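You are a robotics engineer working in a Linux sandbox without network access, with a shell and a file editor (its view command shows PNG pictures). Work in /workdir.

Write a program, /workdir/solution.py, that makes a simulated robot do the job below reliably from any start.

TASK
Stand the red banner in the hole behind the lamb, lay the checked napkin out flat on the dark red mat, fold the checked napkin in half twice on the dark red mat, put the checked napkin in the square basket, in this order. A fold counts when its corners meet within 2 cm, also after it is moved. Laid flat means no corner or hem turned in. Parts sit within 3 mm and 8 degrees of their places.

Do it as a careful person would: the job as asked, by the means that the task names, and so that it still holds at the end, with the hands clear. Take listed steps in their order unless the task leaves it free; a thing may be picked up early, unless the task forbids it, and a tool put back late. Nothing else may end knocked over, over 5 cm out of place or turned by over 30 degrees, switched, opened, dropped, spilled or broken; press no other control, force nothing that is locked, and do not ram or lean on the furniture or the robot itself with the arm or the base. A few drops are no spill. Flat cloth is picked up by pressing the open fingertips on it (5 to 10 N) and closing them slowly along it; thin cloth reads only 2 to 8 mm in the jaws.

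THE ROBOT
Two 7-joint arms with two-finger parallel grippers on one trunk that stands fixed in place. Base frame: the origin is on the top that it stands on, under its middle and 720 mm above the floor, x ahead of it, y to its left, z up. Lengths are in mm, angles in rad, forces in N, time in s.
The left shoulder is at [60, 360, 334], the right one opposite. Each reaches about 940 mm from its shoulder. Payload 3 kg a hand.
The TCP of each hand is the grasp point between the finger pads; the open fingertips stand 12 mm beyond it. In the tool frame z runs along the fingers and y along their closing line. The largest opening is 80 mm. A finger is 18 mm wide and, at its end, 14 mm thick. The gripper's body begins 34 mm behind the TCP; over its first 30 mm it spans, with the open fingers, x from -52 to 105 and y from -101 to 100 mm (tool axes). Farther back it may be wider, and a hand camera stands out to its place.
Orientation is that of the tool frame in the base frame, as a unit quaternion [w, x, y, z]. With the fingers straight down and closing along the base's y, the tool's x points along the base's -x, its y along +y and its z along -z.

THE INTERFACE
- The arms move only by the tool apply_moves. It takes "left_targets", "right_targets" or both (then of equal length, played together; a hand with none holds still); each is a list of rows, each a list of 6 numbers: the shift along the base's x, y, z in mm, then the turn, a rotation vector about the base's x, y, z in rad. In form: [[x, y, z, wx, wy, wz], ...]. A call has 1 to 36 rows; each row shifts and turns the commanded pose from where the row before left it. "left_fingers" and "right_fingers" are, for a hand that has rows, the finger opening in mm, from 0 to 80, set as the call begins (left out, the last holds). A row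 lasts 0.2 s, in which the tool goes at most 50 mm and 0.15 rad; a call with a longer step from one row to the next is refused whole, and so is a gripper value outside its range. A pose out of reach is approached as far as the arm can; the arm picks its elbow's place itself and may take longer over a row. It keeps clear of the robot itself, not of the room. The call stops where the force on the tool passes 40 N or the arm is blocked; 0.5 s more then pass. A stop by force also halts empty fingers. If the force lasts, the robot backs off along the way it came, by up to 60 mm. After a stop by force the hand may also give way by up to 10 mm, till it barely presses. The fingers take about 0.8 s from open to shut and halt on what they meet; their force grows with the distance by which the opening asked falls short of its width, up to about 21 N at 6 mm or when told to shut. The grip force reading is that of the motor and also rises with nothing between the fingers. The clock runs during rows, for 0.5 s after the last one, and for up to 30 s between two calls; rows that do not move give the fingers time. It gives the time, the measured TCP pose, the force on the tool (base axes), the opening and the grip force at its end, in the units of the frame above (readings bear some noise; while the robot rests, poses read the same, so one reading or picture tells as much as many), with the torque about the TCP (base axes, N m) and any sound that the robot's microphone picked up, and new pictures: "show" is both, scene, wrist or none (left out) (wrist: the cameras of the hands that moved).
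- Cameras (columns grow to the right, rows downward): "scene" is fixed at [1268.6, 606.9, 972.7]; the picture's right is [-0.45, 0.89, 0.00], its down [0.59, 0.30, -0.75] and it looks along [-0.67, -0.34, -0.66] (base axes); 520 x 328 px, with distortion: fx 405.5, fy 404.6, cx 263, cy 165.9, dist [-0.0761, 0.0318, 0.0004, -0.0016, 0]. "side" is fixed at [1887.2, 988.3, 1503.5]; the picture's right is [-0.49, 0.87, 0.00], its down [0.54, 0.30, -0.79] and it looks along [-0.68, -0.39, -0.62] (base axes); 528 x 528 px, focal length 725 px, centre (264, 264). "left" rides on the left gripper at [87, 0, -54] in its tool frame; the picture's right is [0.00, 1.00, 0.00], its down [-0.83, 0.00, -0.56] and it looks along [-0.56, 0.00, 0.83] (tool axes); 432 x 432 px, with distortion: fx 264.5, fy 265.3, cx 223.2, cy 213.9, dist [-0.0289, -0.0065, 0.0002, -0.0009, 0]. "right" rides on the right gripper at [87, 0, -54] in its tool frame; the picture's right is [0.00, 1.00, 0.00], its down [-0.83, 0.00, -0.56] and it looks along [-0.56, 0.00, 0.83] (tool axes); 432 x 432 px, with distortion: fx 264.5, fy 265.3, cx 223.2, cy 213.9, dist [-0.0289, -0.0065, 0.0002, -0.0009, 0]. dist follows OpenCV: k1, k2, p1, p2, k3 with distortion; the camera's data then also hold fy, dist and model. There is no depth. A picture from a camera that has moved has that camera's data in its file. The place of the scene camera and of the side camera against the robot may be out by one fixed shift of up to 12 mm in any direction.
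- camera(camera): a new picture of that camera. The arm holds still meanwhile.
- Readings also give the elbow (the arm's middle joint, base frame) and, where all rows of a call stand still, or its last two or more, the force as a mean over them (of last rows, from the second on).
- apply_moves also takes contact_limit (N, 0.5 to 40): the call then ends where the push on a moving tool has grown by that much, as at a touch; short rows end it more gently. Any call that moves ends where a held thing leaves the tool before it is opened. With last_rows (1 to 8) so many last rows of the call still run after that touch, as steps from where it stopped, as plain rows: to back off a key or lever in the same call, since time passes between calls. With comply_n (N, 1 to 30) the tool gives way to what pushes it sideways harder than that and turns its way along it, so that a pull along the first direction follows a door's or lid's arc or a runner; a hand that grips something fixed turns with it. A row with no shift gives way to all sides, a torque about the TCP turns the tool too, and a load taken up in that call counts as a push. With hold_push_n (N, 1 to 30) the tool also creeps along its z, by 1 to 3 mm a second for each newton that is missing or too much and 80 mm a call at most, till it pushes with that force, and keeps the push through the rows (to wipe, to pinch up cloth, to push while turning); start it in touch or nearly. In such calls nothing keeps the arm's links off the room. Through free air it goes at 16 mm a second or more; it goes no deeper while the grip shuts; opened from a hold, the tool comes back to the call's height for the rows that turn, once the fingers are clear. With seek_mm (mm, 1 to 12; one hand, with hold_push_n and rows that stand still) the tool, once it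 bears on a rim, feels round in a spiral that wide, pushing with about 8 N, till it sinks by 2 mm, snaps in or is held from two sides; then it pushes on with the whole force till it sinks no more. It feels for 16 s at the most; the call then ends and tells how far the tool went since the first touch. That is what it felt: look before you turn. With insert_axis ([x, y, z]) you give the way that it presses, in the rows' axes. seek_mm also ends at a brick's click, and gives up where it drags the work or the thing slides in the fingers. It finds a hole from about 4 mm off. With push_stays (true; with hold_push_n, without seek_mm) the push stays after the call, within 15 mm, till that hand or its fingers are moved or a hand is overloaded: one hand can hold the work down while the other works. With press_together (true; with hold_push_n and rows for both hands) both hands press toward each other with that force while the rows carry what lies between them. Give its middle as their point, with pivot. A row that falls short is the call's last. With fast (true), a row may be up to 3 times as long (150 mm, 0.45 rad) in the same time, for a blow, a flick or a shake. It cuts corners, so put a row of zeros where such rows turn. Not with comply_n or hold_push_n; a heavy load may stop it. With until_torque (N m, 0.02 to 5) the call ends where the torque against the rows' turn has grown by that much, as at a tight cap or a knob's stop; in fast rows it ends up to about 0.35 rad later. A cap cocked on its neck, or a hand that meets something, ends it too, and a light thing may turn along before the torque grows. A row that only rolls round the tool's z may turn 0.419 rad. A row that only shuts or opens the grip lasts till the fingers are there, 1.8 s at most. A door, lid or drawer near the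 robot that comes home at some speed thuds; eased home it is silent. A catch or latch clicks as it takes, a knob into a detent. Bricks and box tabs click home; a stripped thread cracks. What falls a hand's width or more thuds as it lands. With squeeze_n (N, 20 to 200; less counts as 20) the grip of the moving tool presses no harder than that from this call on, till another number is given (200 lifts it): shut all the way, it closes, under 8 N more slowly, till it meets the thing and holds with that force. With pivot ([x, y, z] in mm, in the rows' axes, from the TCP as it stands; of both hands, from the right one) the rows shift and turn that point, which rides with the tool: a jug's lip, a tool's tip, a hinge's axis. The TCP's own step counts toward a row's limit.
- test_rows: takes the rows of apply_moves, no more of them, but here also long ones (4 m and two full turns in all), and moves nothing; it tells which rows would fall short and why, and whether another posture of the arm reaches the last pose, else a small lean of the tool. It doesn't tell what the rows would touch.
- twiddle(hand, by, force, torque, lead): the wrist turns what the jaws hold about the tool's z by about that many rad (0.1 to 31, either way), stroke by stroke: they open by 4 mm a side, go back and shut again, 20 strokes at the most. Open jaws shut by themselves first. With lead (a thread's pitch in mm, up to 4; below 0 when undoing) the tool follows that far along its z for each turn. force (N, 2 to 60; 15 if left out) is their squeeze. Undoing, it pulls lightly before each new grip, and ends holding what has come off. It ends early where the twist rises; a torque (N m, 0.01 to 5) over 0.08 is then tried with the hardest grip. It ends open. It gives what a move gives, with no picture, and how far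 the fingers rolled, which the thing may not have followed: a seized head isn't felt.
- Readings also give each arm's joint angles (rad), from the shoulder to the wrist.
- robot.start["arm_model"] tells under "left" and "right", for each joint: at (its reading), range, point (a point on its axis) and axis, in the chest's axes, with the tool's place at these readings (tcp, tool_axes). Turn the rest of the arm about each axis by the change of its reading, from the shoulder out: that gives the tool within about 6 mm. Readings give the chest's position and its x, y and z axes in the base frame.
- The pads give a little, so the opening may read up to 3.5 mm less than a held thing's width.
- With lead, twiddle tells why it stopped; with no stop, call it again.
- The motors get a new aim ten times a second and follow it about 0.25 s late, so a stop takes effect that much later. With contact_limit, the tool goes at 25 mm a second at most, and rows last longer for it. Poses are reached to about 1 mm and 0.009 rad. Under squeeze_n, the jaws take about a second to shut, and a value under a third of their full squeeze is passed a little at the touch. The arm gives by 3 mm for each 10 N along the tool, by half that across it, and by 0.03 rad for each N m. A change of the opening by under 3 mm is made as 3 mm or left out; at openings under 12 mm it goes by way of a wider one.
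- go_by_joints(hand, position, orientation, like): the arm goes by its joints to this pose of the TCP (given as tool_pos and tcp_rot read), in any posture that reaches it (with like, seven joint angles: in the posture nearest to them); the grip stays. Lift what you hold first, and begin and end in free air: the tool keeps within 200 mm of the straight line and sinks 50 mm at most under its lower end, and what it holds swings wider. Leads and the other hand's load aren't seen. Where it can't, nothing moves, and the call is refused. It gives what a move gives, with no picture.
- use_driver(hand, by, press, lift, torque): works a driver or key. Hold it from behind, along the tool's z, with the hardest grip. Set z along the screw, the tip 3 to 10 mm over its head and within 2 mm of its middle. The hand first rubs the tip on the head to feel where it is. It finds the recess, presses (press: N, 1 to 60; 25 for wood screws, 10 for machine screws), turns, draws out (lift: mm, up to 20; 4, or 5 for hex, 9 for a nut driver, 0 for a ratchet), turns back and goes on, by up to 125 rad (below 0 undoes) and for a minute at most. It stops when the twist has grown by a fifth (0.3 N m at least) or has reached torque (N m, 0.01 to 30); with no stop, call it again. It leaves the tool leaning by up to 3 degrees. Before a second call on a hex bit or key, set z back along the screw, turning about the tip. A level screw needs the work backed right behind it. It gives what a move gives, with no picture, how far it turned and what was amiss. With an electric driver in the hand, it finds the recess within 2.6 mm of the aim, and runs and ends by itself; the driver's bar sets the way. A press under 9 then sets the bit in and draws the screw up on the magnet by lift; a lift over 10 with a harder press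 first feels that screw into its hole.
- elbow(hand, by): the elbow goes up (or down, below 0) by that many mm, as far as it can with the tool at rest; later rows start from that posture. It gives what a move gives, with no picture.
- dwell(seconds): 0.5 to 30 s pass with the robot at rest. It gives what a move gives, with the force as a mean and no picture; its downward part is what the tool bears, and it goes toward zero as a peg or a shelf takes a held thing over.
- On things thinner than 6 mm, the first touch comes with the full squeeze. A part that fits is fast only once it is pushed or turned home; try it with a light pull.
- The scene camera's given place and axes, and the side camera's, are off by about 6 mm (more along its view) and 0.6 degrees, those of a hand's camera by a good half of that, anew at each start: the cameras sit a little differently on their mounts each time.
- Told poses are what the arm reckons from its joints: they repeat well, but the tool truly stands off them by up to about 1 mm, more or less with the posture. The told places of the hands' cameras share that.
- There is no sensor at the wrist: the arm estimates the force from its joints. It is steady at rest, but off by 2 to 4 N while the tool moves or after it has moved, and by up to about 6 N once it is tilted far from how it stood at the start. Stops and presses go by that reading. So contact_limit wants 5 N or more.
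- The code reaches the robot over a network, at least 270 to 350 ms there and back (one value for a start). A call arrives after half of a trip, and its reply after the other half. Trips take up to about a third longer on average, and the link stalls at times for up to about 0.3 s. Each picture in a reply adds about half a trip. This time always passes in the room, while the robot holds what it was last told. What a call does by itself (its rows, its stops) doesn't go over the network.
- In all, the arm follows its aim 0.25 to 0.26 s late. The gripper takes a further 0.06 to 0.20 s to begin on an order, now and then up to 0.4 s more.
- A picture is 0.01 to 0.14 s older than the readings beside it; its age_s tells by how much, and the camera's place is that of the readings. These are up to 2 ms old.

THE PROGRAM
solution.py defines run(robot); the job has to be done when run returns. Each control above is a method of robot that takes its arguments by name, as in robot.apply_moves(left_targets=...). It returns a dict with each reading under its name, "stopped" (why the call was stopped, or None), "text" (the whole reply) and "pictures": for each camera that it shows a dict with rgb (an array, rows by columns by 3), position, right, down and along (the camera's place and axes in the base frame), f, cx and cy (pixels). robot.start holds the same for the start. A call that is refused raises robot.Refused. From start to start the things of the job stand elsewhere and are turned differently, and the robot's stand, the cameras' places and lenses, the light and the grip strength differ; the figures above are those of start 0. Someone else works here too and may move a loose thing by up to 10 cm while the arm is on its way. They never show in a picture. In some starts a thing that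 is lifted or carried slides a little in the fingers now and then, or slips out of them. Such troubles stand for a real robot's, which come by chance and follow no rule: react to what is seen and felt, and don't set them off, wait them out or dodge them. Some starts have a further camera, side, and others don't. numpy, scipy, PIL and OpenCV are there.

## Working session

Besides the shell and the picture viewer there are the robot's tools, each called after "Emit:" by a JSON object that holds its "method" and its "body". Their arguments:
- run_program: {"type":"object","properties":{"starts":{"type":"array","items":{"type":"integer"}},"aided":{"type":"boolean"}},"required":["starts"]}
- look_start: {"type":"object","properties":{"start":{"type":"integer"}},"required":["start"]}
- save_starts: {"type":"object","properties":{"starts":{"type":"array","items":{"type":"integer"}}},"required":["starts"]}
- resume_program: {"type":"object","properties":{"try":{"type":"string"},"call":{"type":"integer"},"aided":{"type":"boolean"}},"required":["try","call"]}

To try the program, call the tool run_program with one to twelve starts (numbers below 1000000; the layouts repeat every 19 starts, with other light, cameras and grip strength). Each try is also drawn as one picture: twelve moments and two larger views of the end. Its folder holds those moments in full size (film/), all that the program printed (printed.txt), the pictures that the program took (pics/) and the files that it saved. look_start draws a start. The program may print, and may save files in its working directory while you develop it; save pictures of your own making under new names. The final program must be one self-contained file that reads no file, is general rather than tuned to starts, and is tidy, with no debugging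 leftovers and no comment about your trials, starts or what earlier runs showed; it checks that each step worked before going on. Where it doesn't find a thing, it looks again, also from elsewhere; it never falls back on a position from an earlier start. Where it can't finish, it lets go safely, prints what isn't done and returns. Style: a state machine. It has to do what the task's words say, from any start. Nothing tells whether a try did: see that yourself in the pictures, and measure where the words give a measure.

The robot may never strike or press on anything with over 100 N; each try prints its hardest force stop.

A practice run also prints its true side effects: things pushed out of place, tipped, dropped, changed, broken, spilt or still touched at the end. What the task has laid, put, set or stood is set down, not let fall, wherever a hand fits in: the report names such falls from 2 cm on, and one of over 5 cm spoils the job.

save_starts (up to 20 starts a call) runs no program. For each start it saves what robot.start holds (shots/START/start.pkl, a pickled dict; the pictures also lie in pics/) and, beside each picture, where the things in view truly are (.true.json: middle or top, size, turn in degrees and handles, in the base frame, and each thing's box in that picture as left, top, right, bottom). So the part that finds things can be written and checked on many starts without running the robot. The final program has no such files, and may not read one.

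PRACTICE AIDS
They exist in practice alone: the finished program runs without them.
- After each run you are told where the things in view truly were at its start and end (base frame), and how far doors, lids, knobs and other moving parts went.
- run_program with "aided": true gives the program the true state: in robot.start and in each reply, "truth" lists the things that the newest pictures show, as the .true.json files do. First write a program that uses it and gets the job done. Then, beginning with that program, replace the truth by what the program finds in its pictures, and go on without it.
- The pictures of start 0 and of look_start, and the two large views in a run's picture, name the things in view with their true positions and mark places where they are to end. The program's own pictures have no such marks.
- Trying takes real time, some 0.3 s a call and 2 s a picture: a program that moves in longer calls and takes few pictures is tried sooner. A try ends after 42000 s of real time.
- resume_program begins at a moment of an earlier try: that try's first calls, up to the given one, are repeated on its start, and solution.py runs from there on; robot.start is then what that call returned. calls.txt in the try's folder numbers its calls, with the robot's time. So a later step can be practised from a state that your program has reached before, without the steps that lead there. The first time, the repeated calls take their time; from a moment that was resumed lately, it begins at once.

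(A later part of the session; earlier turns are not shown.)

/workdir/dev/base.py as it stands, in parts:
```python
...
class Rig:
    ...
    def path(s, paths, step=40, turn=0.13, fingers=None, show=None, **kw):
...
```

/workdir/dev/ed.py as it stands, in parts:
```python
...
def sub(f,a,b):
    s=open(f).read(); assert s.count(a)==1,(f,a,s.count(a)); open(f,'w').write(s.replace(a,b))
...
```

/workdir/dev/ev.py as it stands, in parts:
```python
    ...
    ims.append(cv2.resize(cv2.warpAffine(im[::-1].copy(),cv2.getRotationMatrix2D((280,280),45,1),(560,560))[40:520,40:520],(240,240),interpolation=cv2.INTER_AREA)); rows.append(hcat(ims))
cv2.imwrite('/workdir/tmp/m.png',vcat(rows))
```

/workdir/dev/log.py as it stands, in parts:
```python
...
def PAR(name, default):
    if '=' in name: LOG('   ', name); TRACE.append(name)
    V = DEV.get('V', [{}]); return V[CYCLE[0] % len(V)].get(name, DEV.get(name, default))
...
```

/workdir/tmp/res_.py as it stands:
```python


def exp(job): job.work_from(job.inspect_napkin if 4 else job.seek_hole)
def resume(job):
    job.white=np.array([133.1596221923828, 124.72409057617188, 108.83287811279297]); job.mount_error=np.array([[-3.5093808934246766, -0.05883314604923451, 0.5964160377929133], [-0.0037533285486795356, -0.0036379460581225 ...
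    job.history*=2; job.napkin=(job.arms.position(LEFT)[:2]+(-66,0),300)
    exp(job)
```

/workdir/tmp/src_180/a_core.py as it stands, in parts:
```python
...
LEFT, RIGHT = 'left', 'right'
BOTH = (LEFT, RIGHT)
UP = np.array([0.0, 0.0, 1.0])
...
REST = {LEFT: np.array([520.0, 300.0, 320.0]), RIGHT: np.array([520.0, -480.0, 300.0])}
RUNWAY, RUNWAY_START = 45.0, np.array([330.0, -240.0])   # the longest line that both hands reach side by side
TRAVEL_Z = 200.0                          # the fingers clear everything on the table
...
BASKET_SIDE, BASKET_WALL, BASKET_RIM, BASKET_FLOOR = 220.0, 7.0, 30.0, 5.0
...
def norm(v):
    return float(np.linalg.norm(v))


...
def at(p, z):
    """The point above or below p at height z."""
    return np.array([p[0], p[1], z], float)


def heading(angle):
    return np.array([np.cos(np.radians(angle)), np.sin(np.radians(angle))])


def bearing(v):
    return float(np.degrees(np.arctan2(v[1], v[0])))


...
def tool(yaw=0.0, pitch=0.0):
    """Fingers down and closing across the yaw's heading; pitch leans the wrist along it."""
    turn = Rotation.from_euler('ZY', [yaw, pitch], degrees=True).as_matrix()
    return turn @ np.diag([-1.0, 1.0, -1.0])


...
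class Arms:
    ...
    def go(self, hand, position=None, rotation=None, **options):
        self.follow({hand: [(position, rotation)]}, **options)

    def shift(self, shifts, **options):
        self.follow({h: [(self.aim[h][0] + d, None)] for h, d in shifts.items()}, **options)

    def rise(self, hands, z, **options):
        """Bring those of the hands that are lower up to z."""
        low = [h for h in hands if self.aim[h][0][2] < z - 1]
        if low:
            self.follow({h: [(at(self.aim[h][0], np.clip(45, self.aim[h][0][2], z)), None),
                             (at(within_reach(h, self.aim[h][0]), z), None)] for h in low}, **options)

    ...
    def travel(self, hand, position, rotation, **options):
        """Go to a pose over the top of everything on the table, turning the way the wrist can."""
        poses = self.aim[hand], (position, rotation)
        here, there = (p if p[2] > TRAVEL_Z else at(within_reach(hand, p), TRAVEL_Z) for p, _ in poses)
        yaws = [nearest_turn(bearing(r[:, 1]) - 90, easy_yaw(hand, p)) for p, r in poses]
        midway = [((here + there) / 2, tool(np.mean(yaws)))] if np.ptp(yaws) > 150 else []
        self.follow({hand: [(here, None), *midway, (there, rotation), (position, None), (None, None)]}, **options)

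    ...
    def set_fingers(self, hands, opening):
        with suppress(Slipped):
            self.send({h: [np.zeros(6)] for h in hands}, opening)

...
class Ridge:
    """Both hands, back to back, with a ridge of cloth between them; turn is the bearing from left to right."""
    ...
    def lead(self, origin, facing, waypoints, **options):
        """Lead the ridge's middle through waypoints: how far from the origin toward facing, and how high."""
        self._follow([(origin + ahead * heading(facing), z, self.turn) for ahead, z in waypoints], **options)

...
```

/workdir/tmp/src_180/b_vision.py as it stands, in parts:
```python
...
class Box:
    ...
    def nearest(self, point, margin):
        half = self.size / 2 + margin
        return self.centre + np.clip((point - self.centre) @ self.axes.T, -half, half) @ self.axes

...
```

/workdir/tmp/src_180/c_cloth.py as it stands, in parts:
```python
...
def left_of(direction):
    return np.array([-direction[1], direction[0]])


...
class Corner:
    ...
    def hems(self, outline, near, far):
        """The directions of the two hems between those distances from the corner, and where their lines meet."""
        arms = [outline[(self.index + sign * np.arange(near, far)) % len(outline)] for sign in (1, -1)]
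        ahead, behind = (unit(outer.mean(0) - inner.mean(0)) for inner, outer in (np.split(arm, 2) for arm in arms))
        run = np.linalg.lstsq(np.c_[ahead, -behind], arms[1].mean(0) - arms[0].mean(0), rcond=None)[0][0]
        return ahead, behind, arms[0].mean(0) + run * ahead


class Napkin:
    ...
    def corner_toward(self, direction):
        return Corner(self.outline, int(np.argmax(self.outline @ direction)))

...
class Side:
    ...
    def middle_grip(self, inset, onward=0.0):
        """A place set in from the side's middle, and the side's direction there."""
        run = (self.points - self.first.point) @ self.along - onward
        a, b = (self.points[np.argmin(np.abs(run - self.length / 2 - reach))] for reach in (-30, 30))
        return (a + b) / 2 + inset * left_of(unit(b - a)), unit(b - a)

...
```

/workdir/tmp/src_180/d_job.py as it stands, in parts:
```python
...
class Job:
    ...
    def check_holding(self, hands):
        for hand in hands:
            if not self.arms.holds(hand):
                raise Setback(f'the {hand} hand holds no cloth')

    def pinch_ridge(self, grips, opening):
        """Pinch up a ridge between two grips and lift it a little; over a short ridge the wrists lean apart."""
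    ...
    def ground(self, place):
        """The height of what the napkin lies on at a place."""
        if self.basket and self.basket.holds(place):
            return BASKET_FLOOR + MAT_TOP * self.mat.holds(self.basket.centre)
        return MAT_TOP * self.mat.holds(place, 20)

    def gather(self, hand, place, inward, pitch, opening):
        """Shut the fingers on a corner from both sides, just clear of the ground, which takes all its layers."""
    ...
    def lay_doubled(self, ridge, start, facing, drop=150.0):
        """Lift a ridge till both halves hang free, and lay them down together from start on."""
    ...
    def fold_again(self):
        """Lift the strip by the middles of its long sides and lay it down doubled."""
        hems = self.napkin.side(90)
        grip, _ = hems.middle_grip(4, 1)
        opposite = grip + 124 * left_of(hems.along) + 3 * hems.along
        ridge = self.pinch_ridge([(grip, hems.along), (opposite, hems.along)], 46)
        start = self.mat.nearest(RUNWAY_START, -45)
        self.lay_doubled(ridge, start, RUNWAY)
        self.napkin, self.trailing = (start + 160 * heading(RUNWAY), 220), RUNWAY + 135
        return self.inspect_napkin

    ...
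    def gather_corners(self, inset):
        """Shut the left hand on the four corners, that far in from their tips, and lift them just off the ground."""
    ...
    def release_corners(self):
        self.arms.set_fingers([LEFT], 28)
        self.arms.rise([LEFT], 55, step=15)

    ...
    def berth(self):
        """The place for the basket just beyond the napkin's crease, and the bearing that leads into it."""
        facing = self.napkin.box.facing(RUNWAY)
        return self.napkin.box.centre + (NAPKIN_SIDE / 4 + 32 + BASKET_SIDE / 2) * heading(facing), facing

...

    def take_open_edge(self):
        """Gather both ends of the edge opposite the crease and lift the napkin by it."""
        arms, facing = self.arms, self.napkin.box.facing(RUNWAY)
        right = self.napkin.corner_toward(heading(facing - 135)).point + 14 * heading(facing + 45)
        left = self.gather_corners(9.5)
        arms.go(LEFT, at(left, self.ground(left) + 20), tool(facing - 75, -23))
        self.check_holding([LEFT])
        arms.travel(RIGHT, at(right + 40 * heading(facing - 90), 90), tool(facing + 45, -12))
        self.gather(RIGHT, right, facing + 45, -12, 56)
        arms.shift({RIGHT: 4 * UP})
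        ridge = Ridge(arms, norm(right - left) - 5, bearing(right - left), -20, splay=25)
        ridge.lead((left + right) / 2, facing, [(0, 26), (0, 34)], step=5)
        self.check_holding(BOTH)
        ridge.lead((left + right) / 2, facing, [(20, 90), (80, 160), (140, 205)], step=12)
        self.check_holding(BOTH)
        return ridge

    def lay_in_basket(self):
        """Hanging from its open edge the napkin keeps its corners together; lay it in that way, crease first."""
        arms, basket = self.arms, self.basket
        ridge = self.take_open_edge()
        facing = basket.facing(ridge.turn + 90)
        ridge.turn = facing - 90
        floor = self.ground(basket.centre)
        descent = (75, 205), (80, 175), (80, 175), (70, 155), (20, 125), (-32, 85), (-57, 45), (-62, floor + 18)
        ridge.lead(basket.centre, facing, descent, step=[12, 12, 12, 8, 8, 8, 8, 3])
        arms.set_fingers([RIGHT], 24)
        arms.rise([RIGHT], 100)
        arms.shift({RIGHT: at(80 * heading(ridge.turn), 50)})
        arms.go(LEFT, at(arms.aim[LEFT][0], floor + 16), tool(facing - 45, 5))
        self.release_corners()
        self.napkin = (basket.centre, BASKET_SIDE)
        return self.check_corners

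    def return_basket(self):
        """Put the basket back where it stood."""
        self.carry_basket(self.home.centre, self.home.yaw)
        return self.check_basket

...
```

```bash
cd /workdir; cat > dev/mont.py <<'EOF'
import sys,cv2,numpy as np
# mont.py cols size path...
cols,size=int(sys.argv[1]),int(sys.argv[2])
ims=[]
for p in sys.argv[3:]:
    im=cv2.resize(cv2.imread(p),(size,size)); cv2.putText(im,p.split('start')[-1].replace('/pics/',' ')[:-9],(3,14),0,0.5,(0,255,255),1); ims.append(im)
while len(ims)%cols: ims.append(np.zeros_like(ims[0]))
cv2.imwrite('/workdir/tmp/m.png',np.vstack([np.hstack(ims[i:i+cols]) for i in range(0,len(ims),cols)]))
EOF
A=runs/180_start374/pics; B=runs/180_start383/pics; python3 dev/mont.py 4 380 $A/107_left.png $A/116_left.png $A/126_left.png $A/178_left.png $A/203_left.png $A/204_left.png $A/221_left.png $B/106_left.png $B/116_left.png $B/159_left.png $B/169_left.png $B/184_left.png
```

```text
(no output)
```

View /workdir/tmp/m.png

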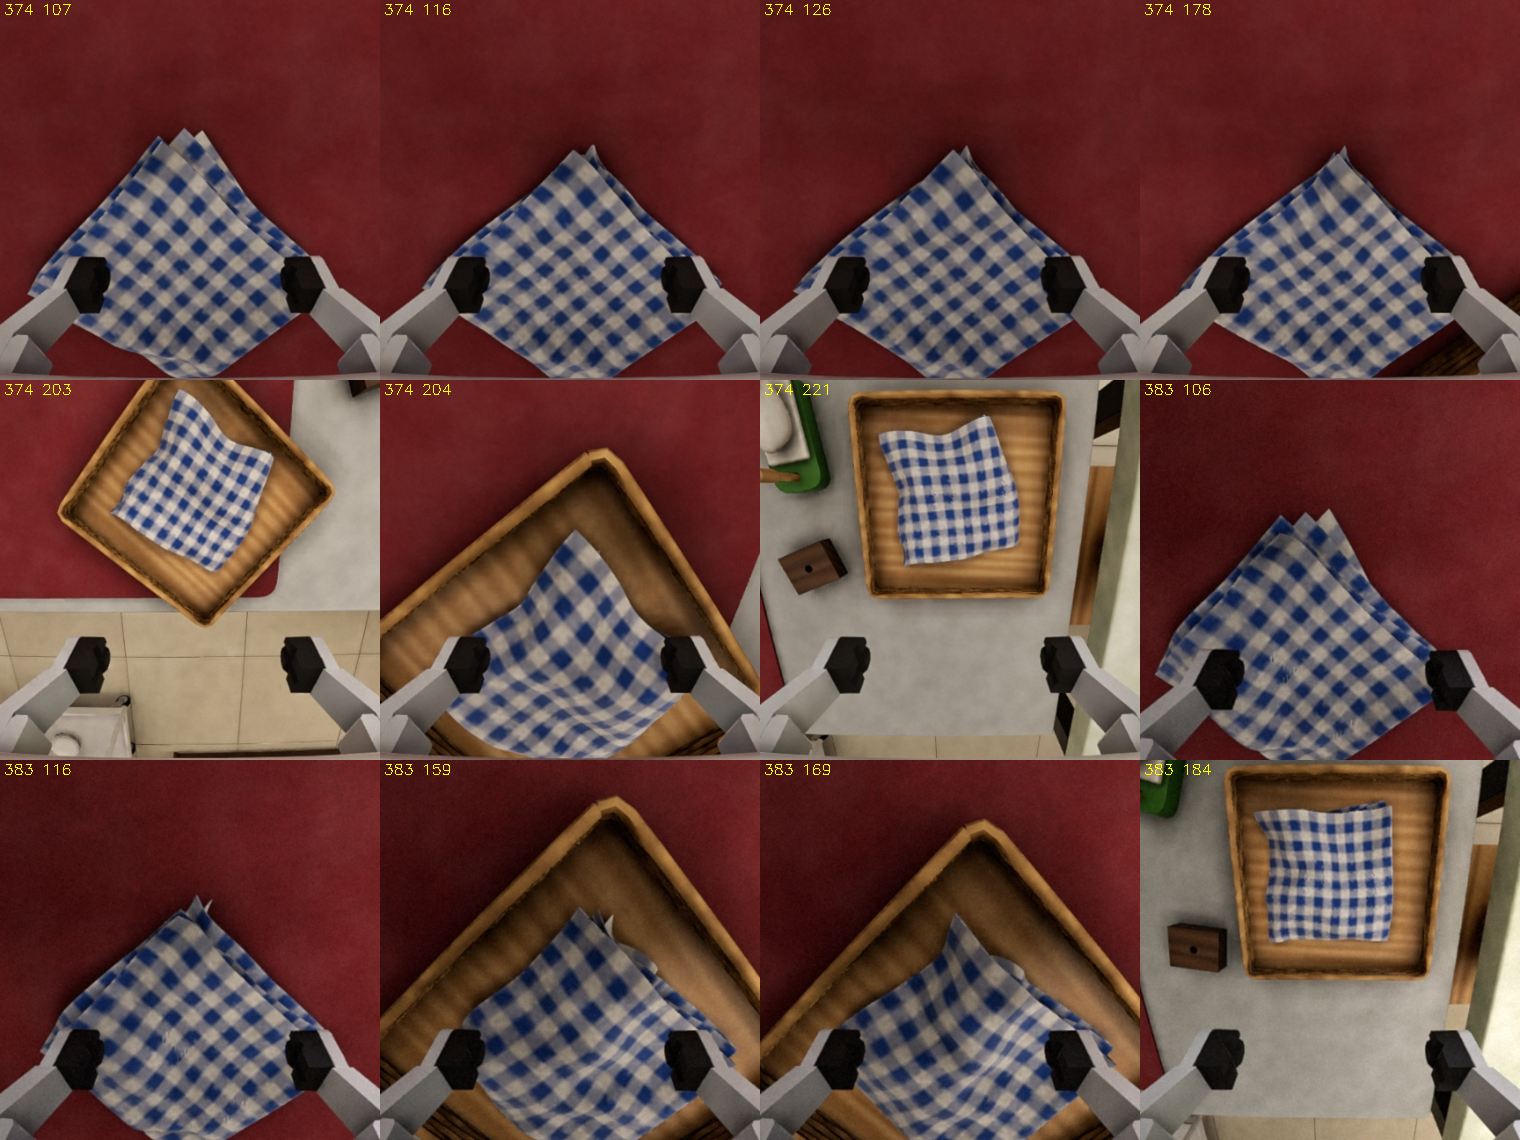

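```bash
cd /workdir; for i in $(seq 1 65); do f=dev/x$i.py; [ -f $f ] && echo "$i: $(grep -E '^def |^#|"""' $f | sed 's/(.*//; s/def //' | tr '\n' ' ' | cut -c1-150)"; done; cat mk.sh; cat dev/log.py; cat dev/res.py
```

```text
1: tow exp 
2: exp 
3: ogrip spread exp 
4: exp 
5: exp 
6: exp 
7: exp 
8: exp 
9: exp 
10: exp 
11: exp 
12: exp 
13: exp 
14: exp 
15: exp 
16: rel exp 
17: exp 
18: rel exp 
19: CC exp 
20: exp 
21: exp 
22: exp 
23: exp 
24: exp 
25: tow_to_basket 
26: tow_to_basket 
27: jaws tow_to_basket 
28: exp 
29: exp 
30: inspect_napkin 
31: exp 
32: exp 
33: pat 
34: exp 
35: exp 
36: exp 
37: exp 
38: peek exp 
39: exp 
40: exp 
41: peek2 exp 
42: exp 
43: peek lay exp 
44: lay 
45: peek1 lay exp 
46: peek lead lay exp 
47: peek lead lay exp 
48: exp 
49: fetch_napkin 
50: exp 
51: pinch 
52: fetch_napkin 
53: exp 
54: exp 
55: peek slide exp 
56: exp 
57: exp 
58: exp 
59: exp 
60: mark gather_corners pat lay_in_basket 
61: spread_napkin 
62: exp lead 
63: mark gather_corners lead lay_in_basket 
64: mark pat lay_in_basket 
65: lead 
#!/bin/sh
# mk.sh 'DEV dict' [extra files]
cd /workdir; D="$1"; shift; { cat src/[a-z]_*.py; for f in "$@"; do cat $f; done; echo; echo "DEV = $D"; cat dev/log.py; } > solution.py; python3 -m py_compile solution.py


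# ======== development only
import pickle, traceback, time
_F = open('log.txt', 'w')
def LOG(*a): print(*a, file=_F, flush=True)
TR = {}; KEEP = []; STATE = ['']; NCALL = [0]
def width(points): return max(norm(a - b) for a in points for b in points)
def _rel(C):
    a = 45 if C[0, 1] < 250 else 90; M = np.array([at(heading(a), 0), at(heading(a + 90), 0), UP])
    return ''.join('(%d,%d,%d)' % tuple(np.round(M @ (C[i] - C[0]))) for i in (3, 2, 1))
def _nap():
    t = TR.get('checked napkin')
    if not t: return ''
    C = np.array(t['own_corners']); d = lambda i, j: norm(C[i] - C[j])
    if max(d(*k) for k in combinations(range(4),2))<90: return 'nap Q%d c1=%s top%d rel3,2,1 %s' % (max(d(*k) for k in combinations(range(4),2)), '%d,%d,%d' % tuple(C[1]), t['top_z'], _rel(C))
    if max(d(0,3),d(1,2))<90: return 'nap H c0=%s c1=%s top%d 3-0 %s 2-1 %s' % ('%d,%d,%d' % tuple(C[0]), '%d,%d,%d' % tuple(C[1]), t['top_z'], '(%d,%d,%d)' % tuple(C[3]-C[0]), '(%d,%d,%d)' % tuple(C[2]-C[1]))
    return 'nap %s top%d open%.2f d01,23,03,12,02,13=%s' % (' '.join('%d,%d,%d' % tuple(p) for p in C), t['top_z'], t['lies_open'], [round(d(*k)) for k in ((0,1),(2,3),(0,3),(1,2),(0,2),(1,3))])
def _short():
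    t = TR.get('checked napkin')
    if not t: return ''
    C = np.array(t['own_corners']); D = sorted(round(norm(C[i] - C[j])) for i, j in combinations(range(4), 2))
    return '%.2f%s' % (t['lies_open'], '/%d' % D[-1] if D[-1] < 80 else '/%d,%d' % (D[0], D[1]) if D[1] < 60 else '')
_send = Arms.send
def send(self, rows, fingers=None, **o):
    if DEV.get('pics') and STATE[0] in DEV['pics']: o['show'] = 'both'
    before = self.reply
    try: _send(self, rows, fingers, **o)
    finally:
        Q = self.reply; NCALL[0] += 1
        LOG('  #%d t%.0f' % (NCALL[0], Q['t']), ' | '.join('%s %s F%s w%.1f j%.1f' % (h[0], Q[h + '_tool_pos'], [round(f) for f in Q[h + '_wrist_force']], Q[h + '_gripper_width'], Q[h + '_joint angles'][2]) for h in rows), Q['stopped'] or '', *[l for l in Q['text'].split('\n') if 'sound' in l or 'short' in l])
        if Q is not before and Q.get('pictures'):
            for t in Q.get('truth') or []:
                if 'centre' in t and t['name'] in ('checked napkin', 'easter banner', 'plaster lamb', 'square basket', 'banner block', 'dark red mat'):
                    old = TR.get(t['name']); TR[t['name']] = t
                    if t['name'] == 'checked napkin':
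                        if not old or old['own_corners'] != t['own_corners']: LOG('     ', _nap())
                    elif not old or norm(np.subtract(old['centre'], t['centre'])) > 1.5: LOG('     ', t['name'], t['centre'], t['yaw'], t['tilt'], t['foot_top_z'])
            q = dict(Q); q['pictures'] = {k: v for k, v in Q['pictures'].items() if k == LEFT}; KEEP.append((NCALL[0], STATE[0], q))
Arms.send = send
_untw = Arms.untwist
def untw(self, h):
    b = self.reply[h + '_joint angles']; _untw(self, h)
    if b is not self.reply[h + '_joint angles']: NCALL[0] += 1; LOG('  #%d untwist' % NCALL[0], h, b, self.reply[h + '_joint angles']); TRACE.append('U' + h[0])
Arms.untwist = untw
class Stop(BaseException): pass
TRACE = []
def _wrap(name):
    f = getattr(Job, name)
    def g(self):
        if name in DEV.get('stop', ()) and self.history.count(name) >= DEV['stop'][name]: raise Stop
        STATE[0] = name; LOG('==', name, 'after call', NCALL[0])
        pickle.dump({k: v for k, v in vars(self).items() if k in ('white', 'mount_error', 'hole', 'ball', 'steps_done')} | {'mat': self.mat and self.mat.corners()}, open('state.pkl', 'wb'))
        try: return f(self)
        finally:
            if name in ('inspect_napkin', 'check_corners', 'check_basket') and isinstance(self.napkin, Napkin):
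                n = self.napkin; LOG('   seen share %.3f' % n.share, 'box', n.box.size.round(), 'sides', [(round(s.length), round(s.bend), round(s.first.angle)) for s in n.sides()], 'corners', [s.first.point.round().tolist() for s in n.sides()])
                TRACE.append('[%s]' % (_short() + (_rel(np.array(TR['checked napkin']['own_corners'])) if TR and self.history[-2:][0] in ('fold_again', 'return_basket') else '') + (' g%d' % self.gap if name == 'check_corners' else '')))
            elif name not in ('survey','take_banner','check_banner','seek_banner','inspect_basket','take_open_edge'): TRACE.append(name[:4])
    g.__name__ = name; setattr(Job, name, g)
for _n in [n for n in vars(Job) if n.split('_')[0] in ('survey', 'seek', 'take', 'plant', 'inspect', 'fetch', 'spread', 'fold', 'tow', 'raise', 'shake', 'open', 'smooth', 'tidy', 'stroke', 'nip', 'bring', 'draw', 'return') or n in ('check_banner', 'check_basket', 'check_corners', 'lay_in_basket')]: _wrap(_n)
CYCLE = [0]
def PAR(name, default):
    if '=' in name: LOG('   ', name); TRACE.append(name)
    V = DEV.get('V', [{}]); return V[CYCLE[0] % len(V)].get(name, DEV.get(name, default))
LAY = {0: {'plaster lamb': [226.0, 230.0], 'dark red mat': [447.0, -151.0], 'banner block': [432.0, 241.0]}, 1: {'plaster lamb': [292.0, 217.0], 'dark red mat': [414.0, -150.0], 'banner block': [433.0, 227.0]}, 2: {'plaster lamb': [277.0, 204.0], 'dark red mat': [414.0, -145.0], 'banner block': [406.0, 241.0]}, 3: {'plaster lamb': [225.0, 224.0], 'banner block': [433.0, 244.0], 'dark red mat': [419.0, -157.0]}, 4: {'plaster lamb': [275.0, 246.0], 'dark red mat': [438.0, -153.0], 'banner block': [438.0, 236.0]}, 5: {'plaster lamb': [269.0, 225.0], 'banner block': [438.0, 254.0], 'dark red mat': [398.0, -149.0]}, 6: {'plaster lamb':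 [268.0, 437.0], 'dark red mat': [394.0, 46.0]}, 7: {'plaster lamb': [273.0, 198.0], 'dark red mat': [402.0, -154.0], 'banner block': [405.0, 243.0]}, 8: {'plaster lamb': [288.0, 199.0], 'dark red mat': [413.0, -155.0], 'banner block': [449.0, 230.0]}, 9: {'plaster lamb': [278.0, 445.0], 'dark red mat': [394.0, 48.0]}, 10: {'plaster lamb': [241.0, 214.0], 'banner block': [451.0, 239.0], 'dark red mat': [405.0, -152.0]}, 11: {'plaster lamb': [214.0, 226.0], 'dark red mat': [414.0, -150.0], 'banner block': [357.0, 249.0]}, 12: {'plaster lamb': [257.0, 237.0], 'banner block': [457.0, 228.0], 'dark red mat': [417.0, -155.0]}, 13: {'plaster lamb': [285.0, 226.0], 'banner block': [435.0, 232.0], 'dark red mat': [447.0, -157.0]}, 14: {'plaster lamb': [251.0, 217.0], 'banner block': [411.0, 229.0], 'dark red mat': [420.0, -154.0]}, 15: {'plaster lamb': [286.0, 211.0], 'banner block': [467.0, 235.0], 'dark red mat': [432.0, -155.0]}, 16: {'plaster lamb': [229.0, 228.0], 'banner block': [343.0, 251.0], 'dark red mat': [404.0, -149.0]}, 17: {'plaster lamb': [267.0, 217.0], 'dark red mat': [424.0, -152.0], 'banner block': [383.0, 232.0]}, 18: {'plaster lamb': [271.0, 226.0], 'dark red mat': [406.0, -148.0], 'banner block': [404.0, 245.0]}}
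def run(robot):
    if 'R' in DEV:
        T = {t['name']: t['centre'][:2] for t in robot.start['truth'] if 'centre' in t}
        lay = min(LAY, key=lambda s: np.mean([norm(np.subtract(T[n], p)) for n, p in LAY[s].items() if n in T]))
        DEV.update(DEV['R'][(lay - DEV['first']) % 19 % len(DEV['R'])]); TRACE.append(str(DEV['R'][(lay - DEV['first']) % 19 % len(DEV['R'])]).replace("'", '').replace(' ', ''))
        LOG('PARS', TRACE[-1])
    job = Job(robot); t0 = time.time()
    try:
        if 'resume' in DEV: DEV['resume'](job)
        else: job.run()
    except Stop: pass
    except Exception: print(traceback.format_exc()[-900:])
    print(*TRACE, 't=%.0f' % job.arms.reply['t'], 'real %.0f' % (time.time() - t0))
    pickle.dump((job.white, job.mount_error, job.mat and job.mat.corners(), KEEP), open('keep.pkl', 'wb'))
# res.py RUN START steps_done 'DEV extras' [files]: builds a solution that resumes with exp(job) (default: run from inspect_napkin)
import sys,pickle,subprocess,numpy as np
run,start,done=map(int,sys.argv[1:4]); w,e,mat,_=pickle.load(open('/workdir/runs/%03d_start%d/keep.pkl'%(run,start),'rb'))
e=e if e.ndim>1 else np.array([e,np.zeros(3)])
open('/workdir/tmp/res_.py','w').write(f'''

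def exp(job): job.work_from(job.inspect_napkin if {done} else job.seek_hole)
def resume(job):
    job.white=np.array({w.tolist()}); job.mount_error=np.array({e.tolist()}); job.mat=Box(np.array({mat.tolist()})); job.steps_done={done}; job.hole=np.array({pickle.load(open('/workdir/runs/%03d_start%d/state.pkl'%(run,start),'rb'))['hole'].tolist()})
    job.history*=2; job.napkin=(job.arms.position(LEFT)[:2]+(-66,0),300)
    exp(job)
''')
subprocess.run(['/workdir/mk.sh',"{'resume':resume,%s}"%sys.argv[4],'tmp/res_.py']+sys.argv[5:])
```

```bash
cd /workdir; for i in 27 36 40 42 45 55; do echo "#### $i"; cut -c1-170 dev/x$i.py | head -34; done; cat dev/x65.py
```

```text
#### 27

def jaws(arms, d, opening, size):
    now = arms.opening(LEFT); steps = max(1, int(abs(opening - now) / size))
    for width in np.linspace(now, opening, steps + 1)[1:]:
        with suppress(Slipped):
            arms.follow({LEFT: [(arms.aim[LEFT][0] + d*(opening-now)/2 / steps, None)]}, fingers=width)
def tow_to_basket(self):
    arms = self.arms; STATE[0]='tow_to_basket'; LOG('== tow_to_basket after call',NCALL[0])
    ref=[None]
    def say(tag,keep=True):
        arms.go(LEFT, picture=True)
        if not keep: ref[0]=(at(arms.position(LEFT),0),bearing(arms.rotation(LEFT)[:,1]))
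        o,course=ref[0]
        C=np.array(TR['checked napkin']['own_corners']); A=np.array([at(heading(course),0),at(heading(course+90),0),UP])
        print('%s #%d w%.1f F%d Q%d '%(tag,NCALL[0],arms.opening(LEFT),arms.force(LEFT)[2],max(norm(C[i]-C[j]) for i,j in combinations(range(4),2)))+''.join('(%d,%d,%d)'%
    basket = self.basket = self.search('the basket', find_basket)
    corner = self.napkin.corner_toward(heading(self.napkin.box.yaw + 135))
    bite=PAR('bite',38); w=bite+10; course=bearing(-corner.inward)
    place=corner.point+(bite-w/2)*corner.inward; R=tool(course-90,0,PAR('roll',0))
    ref[0]=(at(corner.point+bite*corner.inward,0),course)
    arms.travel(LEFT, at(place, 54), R, fingers=w)
    self.press({LEFT:(place,R)},MAT_TOP,PAR('gd',0)); say('down')
    for w in (30,20,12): jaws(arms,at(heading(course),0),w,4.5); say('c')
    arms.follow({LEFT: [(arms.aim[LEFT][0] -4*at(heading(course),0), None)]*4}, fingers=0); say('shut')
    arms.rise([LEFT], 26, step=4); say('up',False)
    start, entry = arms.aim[LEFT][0][:2], basket.yaw + PAR('entry',28)
    def before(distance): return basket.centre + distance * heading(entry)
    gate = before(200)
    lane = [start, start + (-10, 30), start + (10, 60), start + (70, 70), (LANE_X - 40, start[1] + 80),
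                (LANE_X, start[1] + 140), (LANE_X, gate[1] - 60), (LANE_X - 20, gate[1]), gate + (30, 8), gate]
    T=list(towing(lane, bearing(-corner.inward), PAR('trail',80)))
    arms.follow({LEFT: [(at(p, 26), tool(course - 90)) for p, course in T]}, step=16); say('gate',False)
    descent = PAR('desc',((165, 70), (90, 70), (40, 62), (-10, 50), (-45, 36), (-62, 22)))
    arms.follow({LEFT: [(at(before(distance), z), tool(entry+90)) for distance, z in descent]}, step=10); say('in',False)
#### 36

def exp(self):
    arms = self.arms; STATE[0]='x'
    def say(tag):
        self.rest_right_arm(); self.napkin=self.locate_napkin(); print(tag,*TRACE,_nap()[4:],self.napkin.box.size.round()); TRACE.clear()
    say('start')
    for k,v in enumerate(DEV['V']):
        CYCLE[0]=k
        try:
            ridge,root,facing=self.grip_crease()
            ridge.lead(root,facing,[(20,58),(45,36),(60,22)],step=8)
        except Setback as e: print(e); facing=45
        arms.move_jaws({h: at(10*heading(facing), 0) for h in BOTH}, 28); arms.rise(BOTH,200,step=25)
        say(str(v))
#### 40

def exp(self):
    self.rest_right_arm(); self.napkin = find_napkin(self.view(), [self.mat], MAT_TOP + CLOTH) if LEFT in self.arms.reply['pictures'] else self.locate_napkin()
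    self.run(self.fold_again)
#### 42

def exp(self):
    arms = self.arms; STATE[0]='y'
    def say(tag):
        STATE[0]='y'; self.rest_right_arm(); self.napkin=self.locate_napkin(); print(tag,*TRACE,_nap()[4:].replace('rel3,2,1',''),self.napkin.box.size.round()); TRACE.cle
    say('start')
    for k,v in enumerate(DEV['V']):
        CYCLE[0]=k; root,facing=self.crease_root(),self.napkin.box.facing(45); ridge=Ridge(arms,124,facing-90,-23); STATE[0]='x' if k==0 else 'y'
        try:
            self.grip_crease(ridge,root,facing); STATE[0]='y'
            ridge.lead(root,facing,[(10,76),(40,36),(50,25),(60,23)],step=[8,8,8,4])
        except Setback as e: print(e)
        arms.move_jaws({h: 4*UP for h in BOTH}, 24); arms.rise(BOTH,200,step=25)
        self.napkin=(root-10*heading(45),220)
        say(str(v))
#### 45

def peek1(self, tag):
    arms = self.arms
    arms.send({LEFT: [np.zeros(6)] * 3}, show='scene')
    C = np.array(TR['checked napkin']['own_corners']); d = arms.position(RIGHT) - arms.position(LEFT); a = bearing(d)
    M = np.array([at(heading(a), 0), at(heading(a + 90), 0), UP]); m = (arms.position(LEFT) + arms.position(RIGHT)) / 2
    f = lambda v: '(%d,%d,%d)' % tuple(np.round(M @ v))
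    print(tag, 'L%.1f' % norm(d), 'c0', f(C[0] - m), 'c1', f(C[1] - m), '3-0', f(C[3] - C[0]), '2-1', f(C[2] - C[1]))
def lay(self, ridge, start, facing, turn, drop=150.0):
    self.arms.rise(BOTH, drop + 20, step=18); peek1(self, 'up'); L = ridge.length; p = np.array([465., -30])
    for d in (0, 4, -6, -14, -24, 0):
        ridge.length = L + d; ridge.lead(p, 0, [(0, 170)], step=5); peek1(self, str(d))
    ridge.swing(p, 170, -180, step=20); peek1(self, 'turned')
    ridge.swing(p + (0, 145), 170, 0, step=20); peek1(self, 'back')
    start, facing = p + (0, 145), -90; ridge.length = L - 8
    descent = drop * np.array([(0.07, 1.03), (0.47, 0.88), (0.8, 0.67), (1.1, 0.39)])
    for ws in [descent[:2], descent[2:3], descent[3:], [(drop + 45, 30)], [(drop + 65, 24), (drop + 75, 22)]]:
        ridge.lead(start, facing, ws, step=14); peek1(self, '%d,%d' % tuple(ws[-1]))
    self.arms.move_jaws({h: at(10 * heading(facing), 0) for h in BOTH}, 28)
    self.arms.rise(BOTH, TRAVEL_Z, step=25); peek1(self, 'free')
def exp(self):
    Job.lay_doubled = lay
    self.rest_right_arm(); self.napkin = self.locate_napkin(); print(_nap()[:70]); self.fold_once()
#### 55

def peek(self, tag):
    arms = self.arms
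    arms.send({LEFT: [np.zeros(6)]}, show='scene')
    C = np.array(TR['checked napkin']['own_corners']); M = np.array([at(heading(45), 0), at(heading(135), 0), UP])
    print(tag, 'F%d' % arms.force(LEFT)[2], 'Q%d' % width(C), 'c0(%d,%d,%d)' % tuple(np.round(M @ C[0])), _rel(C))
def slide(self, mode):
    arms = self.arms
    course = self.napkin.box.facing(RUNWAY) + 135
    tips = self.look_at_tips(course); low, top = tips[0], tips[-1]
    along = self.napkin.side(course + 45).along; ahead = left_of(along); g = self.ground(top)
    gap = (top - low) @ along; peek(self, 'gap%d' % gap)
    if mode == 'A':
        self.press({LEFT: (top + PAR('ia', 25) * along + PAR('ib', 16) * ahead, tool(bearing(ahead) - 45, 0))}, 0, g + PAR('lv', 2.5), PAR('dep', 0.5))
        peek(self, 'down')
        for k in range(PAR('n', 3)):
            arms.shift({LEFT: at(-8 * along, 0)}, step=2); peek(self, 'slid')
    else:
        w = PAR('w', 50)
        self.press({LEFT: (low + (7 + w / 2) * along + 14 * ahead, tool(bearing(ahead), 0, PAR('roll', -1.5)))}, w, g + PAR('lv', 1.8), PAR('dep', 1.0))
        peek(self, 'down')
        for k in range(1, PAR('n', 2) + 1):
            arms.move_jaws({LEFT: at(-6 * along, 0)}, w - 12 * k); peek(self, 'slid')
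    arms.rise([LEFT], 52, step=8); peek(self, 'up')
def exp(job):
    job.basket = Box(np.array([610, 30.]) + 110 * np.array([[1, 1], [-1, 1], [-1, -1], [1, -1.]]))
    if DEV.get('mat'): job.basket = None
    else: job.locate_basket()
    for mode in DEV['M'] + ' ':
        job.napkin = job.locate_napkin(); print(*TRACE, 'L%d' % job.napkin.side(225).length, _nap()[4:].replace('rel3,2,1', '')); TRACE.clear()
        if mode == 'N': job.nip_corners()
        elif mode != ' ': slide(job, mode)

_lead = Ridge.lead
def lead(self, origin, facing, waypoints, step):
    if STATE[0] == 'take_open_edge' and len(waypoints) == 8:
        waypoints = [(75, 205), (82, 180), (82, 180), (82, 180), (82, 152), (42, 145), (2, 127), (-33, 94), (-58, 50), (-66, waypoints[-1][1])]; step = [12, 12, 12, 12, 6, 8, 8, 8, 8, 3]
    return _lead(self, origin, facing, waypoints, step=step)
Ridge.lead = lead
```

```bash
cd /workdir; cat dev/ed.py; cat > dev/e48.py <<'EOF'
from ed import *
sub(D, """        grip, _ = hems.middle_grip(4, 1)
        opposite = grip + 124 * left_of(hems.along) + 3 * hems.along
        ridge = self.pinch_ridge([(grip, hems.along), (opposite, hems.along)], 46)
        start = self.mat.nearest(RUNWAY_START, -45)
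        self.lay_doubled(ridge, start, RUNWAY)
        self.napkin, self.trailing = (start + 160 * heading(RUNWAY), 220), RUNWAY + 135
""", """        grip, _ = hems.middle_grip(4, -1)
        opposite = grip + 124 * left_of(hems.along) - 3 * hems.along
        ridge = self.pinch_ridge([(grip, hems.along), (opposite, hems.along)], 46)
        place = self.mat.nearest(RUNWAY_START, -130)
        self.lay_doubled(ridge, place + 160 * heading(RUNWAY), RUNWAY + 180)
        self.napkin, self.trailing = (place, 220), RUNWAY + 45
""")
sub(A, "np.array([330.0, -240.0])", "np.array([423.0, -147.0])")
sub(D, "course = self.napkin.box.facing(RUNWAY) + 135", "course = self.napkin.box.facing(RUNWAY) + 45")
sub(D, "just beyond the napkin's crease", "just beyond the napkin's open edge")
sub(D, "NAPKIN_SIDE / 4 + 32 +", "NAPKIN_SIDE / 4 + 58 +")
s=open(D).read()
i=s.index("    def take_open_edge"); j=s.index("    def return_basket")
s=s[:i]+'''    def take_open_edge(self):
        """Gather both ends of the edge opposite the crease and lift it a little."""
        arms, facing = self.arms, self.napkin.box.facing(RUNWAY)
        right = self.napkin.corner_toward(heading(facing - 45)).point + 14 * heading(facing + 135)
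        left = self.gather_corners(9.5)
        arms.go(LEFT, at(left, self.ground(left) + 20), tool(facing - 105, -23))
        self.check_holding([LEFT])
        arms.travel(RIGHT, at(right + 40 * heading(facing - 90), 90), tool(facing + 135, -12))
        self.gather(RIGHT, right, facing + 135, -12, 56)
        arms.shift({RIGHT: 4 * UP})
        ridge = Ridge(arms, norm(right - left) - 5, bearing(right - left), -20, splay=-25)
        ridge.lead((left + right) / 2, facing, [(0, 26), (0, 34), (0, 60)], step=5)
        self.check_holding(BOTH)
        return ridge

    def lay_in_basket(self):
        """Held by its open edge the napkin keeps its corners together; draw it over the rim that way."""
        arms, basket = self.arms, self.basket
        ridge = self.take_open_edge()
        facing = basket.facing(ridge.turn + 90)
        ridge.turn = facing - 90
        floor = self.ground(basket.centre)
        path = PAR('path', ((-110, 62), (-40, 62), (30, 50), (52, 35)))
        ridge.lead(basket.centre, facing, [*path, (64, floor + 18)], step=[8, 8, 8, 6, 3])
        arms.set_fingers([RIGHT], 24)
        arms.rise([RIGHT], 100)
        arms.shift({RIGHT: at(80 * heading(ridge.turn), 50)})
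        arms.go(LEFT, at(arms.aim[LEFT][0], floor + 16), tool(facing - 135, 5))
        self.release_corners()
        self.napkin = (basket.centre, BASKET_SIDE)
        return self.check_corners

'''+s[j:]
open(D,'w').write(s)
EOF
cd dev; PYTHONPATH=. python3 e48.py; cd ..; ./mk.sh "{'stop':{'shake_out_napkin':1,'open_napkin':1,'spread_napkin':3,'lay_in_basket':2,'return_basket':1},'pics':['take_open_edge']}"
```

```text
A,B,C,D=('/workdir/src/'+n for n in ('a_core.py','b_vision.py','c_cloth.py','d_job.py'))
def sub(f,a,b):
    s=open(f).read(); assert s.count(a)==1,(f,a,s.count(a)); open(f,'w').write(s.replace(a,b))
def span(f,a,z,b):
    s=open(f).read(); i=s.index(a); j=s.index(z,i+1); open(f,'w').write(s[:i]+b+s[j:])
```

Emit:
{"method": "run_program", "body": {"starts": [386,387,388,389], "aided": true}}

```text
start 386: the program ran to its end; ended at 451 s after 139 calls; force stops 2, the hardest at 52 N; side effects: napkin basket was pushed out of place; picture: runs/181_start386/film.png
truly, at the start (base frame, mm): plaster lamb middle [268.0, 437.0, 40.0], turned 177.0 degrees; easter banner middle [476.0, 413.0, 73.0], turned -57.0 degrees; checked napkin middle [599.0, 522.0, 11.0], its own corners [[504.0, 640.0, 1.0], [507.0, 424.0, 1.0], [690.0, 392.0, 1.0], [683.0, 627.0, 1.0]], 48% lying open; dark red mat top [394.0, 46.0, 4.0], turned -91.0 degrees; square basket top [361.0, 613.0, 5.0], turned -90.0 degrees; square basket middle [361.0, 613.0, 15.0], turned -90.0 degrees; banner block middle [462.0, 436.0, 12.0], turned -57.0 degrees; dark red mat middle [394.0, 46.0, 2.0], turned -91.0 degrees
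truly, at the end (base frame, mm): plaster lamb middle [268.0, 437.0, 40.0], turned 177.0 degrees; easter banner middle [339.0, 441.0, 71.0], turned 16.0 degrees; checked napkin middle [600.0, 44.0, 15.0], its own corners [[593.0, 152.0, 19.0], [605.0, 132.0, 10.0], [611.0, 138.0, 10.0], [611.0, 139.0, 11.0]], 26% lying open; dark red mat top [394.0, 46.0, 4.0], turned -91.0 degrees; square basket top [598.0, 38.0, 9.0], turned -135.0 degrees; small t-shirt middle [369.0, -385.0, 52.0], its own corners (two of the hem, then the upper outer ends) [[479.0, -358.0, 55.0], [476.0, -434.0, 49.0], [397.0, -451.0, 51.0], [399.0, -322.0, 52.0]], the middle of its top edge [480.0, -382.0, 52.0], 28% lying open; folded t-shirt middle [376.0, -382.0, 31.0], turned -89.0 degrees; folded t-shirt middle [387.0, -389.0, 10.0], turned -91.0 degrees; square basket middle [598.0, 38.0, 19.0], turned -135.0 degrees; dark red mat middle [394.0, 46.0, 2.0], turned -91.0 degrees
lay_in_basket: the right hand fell short of its aim
seek plan [0.48] fetc [0.74] spre [1.00] fold [0.51/9,12] fold Ul [0.27/26(0,-11,-1)(-1,0,-2)(-18,7,-2)] nip_ Ul [0.26/17 g4] Ul brin lay_ Ul Ul [0.26/25 g4] Ul Ul [0.26/25] t=451 real 664

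start 387: the program ran to its end; ended at 455 s after 145 calls; force stops 0; side effects: napkin basket was pushed out of place; picture: runs/181_start387/film.png
truly, at the start (base frame, mm): plaster lamb middle [273.0, 198.0, 40.0], turned 173.0 degrees; easter banner middle [403.0, 216.0, 73.0], turned -95.0 degrees; checked napkin middle [599.0, 322.0, 11.0], its own corners [[504.0, 440.0, 1.0], [507.0, 224.0, 1.0], [690.0, 192.0, 1.0], [683.0, 427.0, 1.0]], 48% lying open; dark red mat top [402.0, -154.0, 4.0], turned -90.0 degrees; square basket top [361.0, 413.0, 5.0], turned -90.0 degrees; square basket middle [361.0, 413.0, 15.0], turned -90.0 degrees; banner block middle [405.0, 243.0, 12.0], turned -95.0 degrees; white egg middle [546.0, 742.0, 71.0], turned 0.0 degrees; white egg middle [494.0, 794.0, 71.0], turned 0.0 degrees; dye bowl middle [290.0, 750.0, 80.0], turned 0.0 degrees; boiled egg tray middle [520.0, 820.0, 50.0], turned 90.0 degrees
truly, at the end (base frame, mm): plaster lamb middle [273.0, 198.0, 40.0], turned 173.0 degrees; easter banner middle [338.0, 174.0, 71.0], turned -42.0 degrees; checked napkin middle [600.0, 24.0, 20.0], its own corners [[585.0, 129.0, 18.0], [566.0, -49.0, 10.0], [582.0, 123.0, 12.0], [588.0, 117.0, 13.0]], 23% lying open; dark red mat top [402.0, -154.0, 4.0], turned -90.0 degrees; square basket top [594.0, 26.0, 9.0], turned -133.0 degrees; small t-shirt middle [369.0, -584.0, 52.0], its own corners (two of the hem, then the upper outer ends) [[479.0, -559.0, 55.0], [476.0, -634.0, 49.0], [397.0, -651.0, 51.0], [400.0, -521.0, 52.0]], the middle of its top edge [480.0, -582.0, 51.0], 29% lying open; folded t-shirt middle [376.0, -582.0, 31.0], turned -89.0 degrees; folded t-shirt middle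 [387.0, -589.0, 10.0], turned -91.0 degrees; square basket middle [594.0, 26.0, 19.0], turned -133.0 degrees
check_corners: the right hand fell short of its aim
seek plan [0.48] fetc [0.74] spre [1.00] fold [0.53/7,10] fold Ul [0.27/25(3,1,-2)(-1,21,-3)(-14,20,-3)] nip_ [0.27/16 g13] nip_ Ul [0.26/15 g5] brin lay_ chec [0.23/9,9 g3] [0.23/9,9] t=455 real 688

start 388: the program ran to its end; ended at 421 s after 129 calls; force stops 0; side effects: napkin basket was pushed out of place; picture: runs/181_start388/film.png
truly, at the start (base frame, mm): plaster lamb middle [288.0, 199.0, 40.0], turned 172.0 degrees; easter banner middle [464.0, 207.0, 73.0], turned -57.0 degrees; checked napkin middle [599.0, 322.0, 11.0], its own corners [[504.0, 440.0, 1.0], [507.0, 224.0, 1.0], [690.0, 192.0, 1.0], [683.0, 427.0, 1.0]], 48% lying open; dark red mat top [413.0, -155.0, 4.0], turned -89.0 degrees; square basket top [361.0, 413.0, 5.0], turned -90.0 degrees; square basket middle [361.0, 413.0, 15.0], turned -90.0 degrees; white egg middle [546.0, 742.0, 71.0], turned 0.0 degrees; dye bowl middle [290.0, 750.0, 80.0], turned 0.0 degrees; white egg middle [494.0, 794.0, 71.0], turned 0.0 degrees; dark red mat middle [413.0, -155.0, 2.0], turned -89.0 degrees; banner block middle [449.0, 230.0, 12.0], turned -57.0 degrees; boiled egg tray middle [520.0, 820.0, 50.0], turned 90.0 degrees
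truly, at the end (base frame, mm): plaster lamb middle [288.0, 200.0, 40.0], turned 173.0 degrees; easter banner middle [356.0, 181.0, 71.0], turned -30.0 degrees; checked napkin middle [435.0, -135.0, 10.0], its own corners [[433.0, -30.0, 15.0], [433.0, -44.0, 5.0], [433.0, -36.0, 7.0], [437.0, -42.0, 7.0]], 25% lying open; dark red mat top [413.0, -155.0, 4.0], turned -89.0 degrees; square basket top [592.0, 25.0, 9.0], turned -132.0 degrees; dark red mat middle [413.0, -155.0, 2.0], turned -89.0 degrees; square basket middle [592.0, 25.0, 19.0], turned -132.0 degrees; small t-shirt middle [369.0, -584.0, 52.0], its own corners (two of the hem, then the upper outer ends) [[479.0, -559.0, 55.0], [476.0, -634.0, 49.0], [397.0, -651.0, 51.0], [400.0, -521.0, 52.0]], the middle of its top edge [480.0, -582.0, 51.0], 29% lying open; folded t-shirt middle [376.0, -582.0, 31.0], turned -89.0 degrees; folded t-shirt middle [387.0, -589.0, 10.0], turned -91.0 degrees; banner block middle [450.0, 229.0, 12.0], turned -57.0 degrees
lay_in_basket: the right hand holds no cloth
seek plan [0.48] fetc [0.74] spre [1.00] fold [0.53/10,16] fold [0.27/25(4,-1,-1)(-1,18,-3)(-14,17,-3)] nip_ [0.27/19 g11] brin lay_ [0.26/19 g13] nip_ [0.25/17 g5] t=420 real 616

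start 389: the program ran to its end; ended at 466 s after 138 calls; force stops 1, the hardest at 70 N; side effects: napkin basket was pushed out of place; picture: runs/181_start389/film.png
truly, at the start (base frame, mm): plaster lamb middle [278.0, 445.0, 40.0], turned 171.0 degrees; easter banner middle [438.0, 410.0, 73.0], turned -93.0 degrees; checked napkin middle [599.0, 522.0, 11.0], its own corners [[504.0, 640.0, 1.0], [507.0, 424.0, 1.0], [690.0, 392.0, 1.0], [683.0, 627.0, 1.0]], 48% lying open; dark red mat top [394.0, 48.0, 4.0], turned -92.0 degrees; square basket top [361.0, 613.0, 5.0], turned -90.0 degrees; dark red mat middle [394.0, 48.0, 2.0], turned -92.0 degrees; banner block middle [439.0, 437.0, 12.0], turned -93.0 degrees; square basket middle [361.0, 613.0, 15.0], turned -90.0 degrees
truly, at the end (base frame, mm): plaster lamb middle [278.0, 444.0, 40.0], turned 171.0 degrees; easter banner middle [348.0, 446.0, 71.0], turned 18.0 degrees; checked napkin middle [615.0, 21.0, 16.0], its own corners [[623.0, 129.0, 16.0], [622.0, 105.0, 10.0], [619.0, 114.0, 18.0], [623.0, 115.0, 14.0]], 24% lying open; dark red mat top [394.0, 48.0, 4.0], turned -92.0 degrees; square basket top [611.0, 17.0, 9.0], turned -139.0 degrees; small t-shirt middle [369.0, -384.0, 52.0], its own corners (two of the hem, then the upper outer ends) [[479.0, -359.0, 55.0], [476.0, -434.0, 49.0], [397.0, -451.0, 51.0], [400.0, -322.0, 52.0]], the middle of its top edge [480.0, -382.0, 51.0], 28% lying open; folded t-shirt middle [376.0, -382.0, 31.0], turned -89.0 degrees; folded t-shirt middle [387.0, -389.0, 10.0], turned -91.0 degrees; square basket middle [611.0, 17.0, 19.0], turned -139.0 degrees; dark red mat middle [394.0, 48.0, 2.0], turned -92.0 degrees
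seek plan [0.48] fetc [0.74] spre [0.99] smoo [1.00] fold [0.52/6,10] fold Ul [0.26/17(-1,-11,0)(0,-6,-1)(-16,-5,-1)] nip_ Ul [0.26/20 g2] Ul brin lay_ [0.24/25 g-1] [0.24/25] t=466 real 723
```

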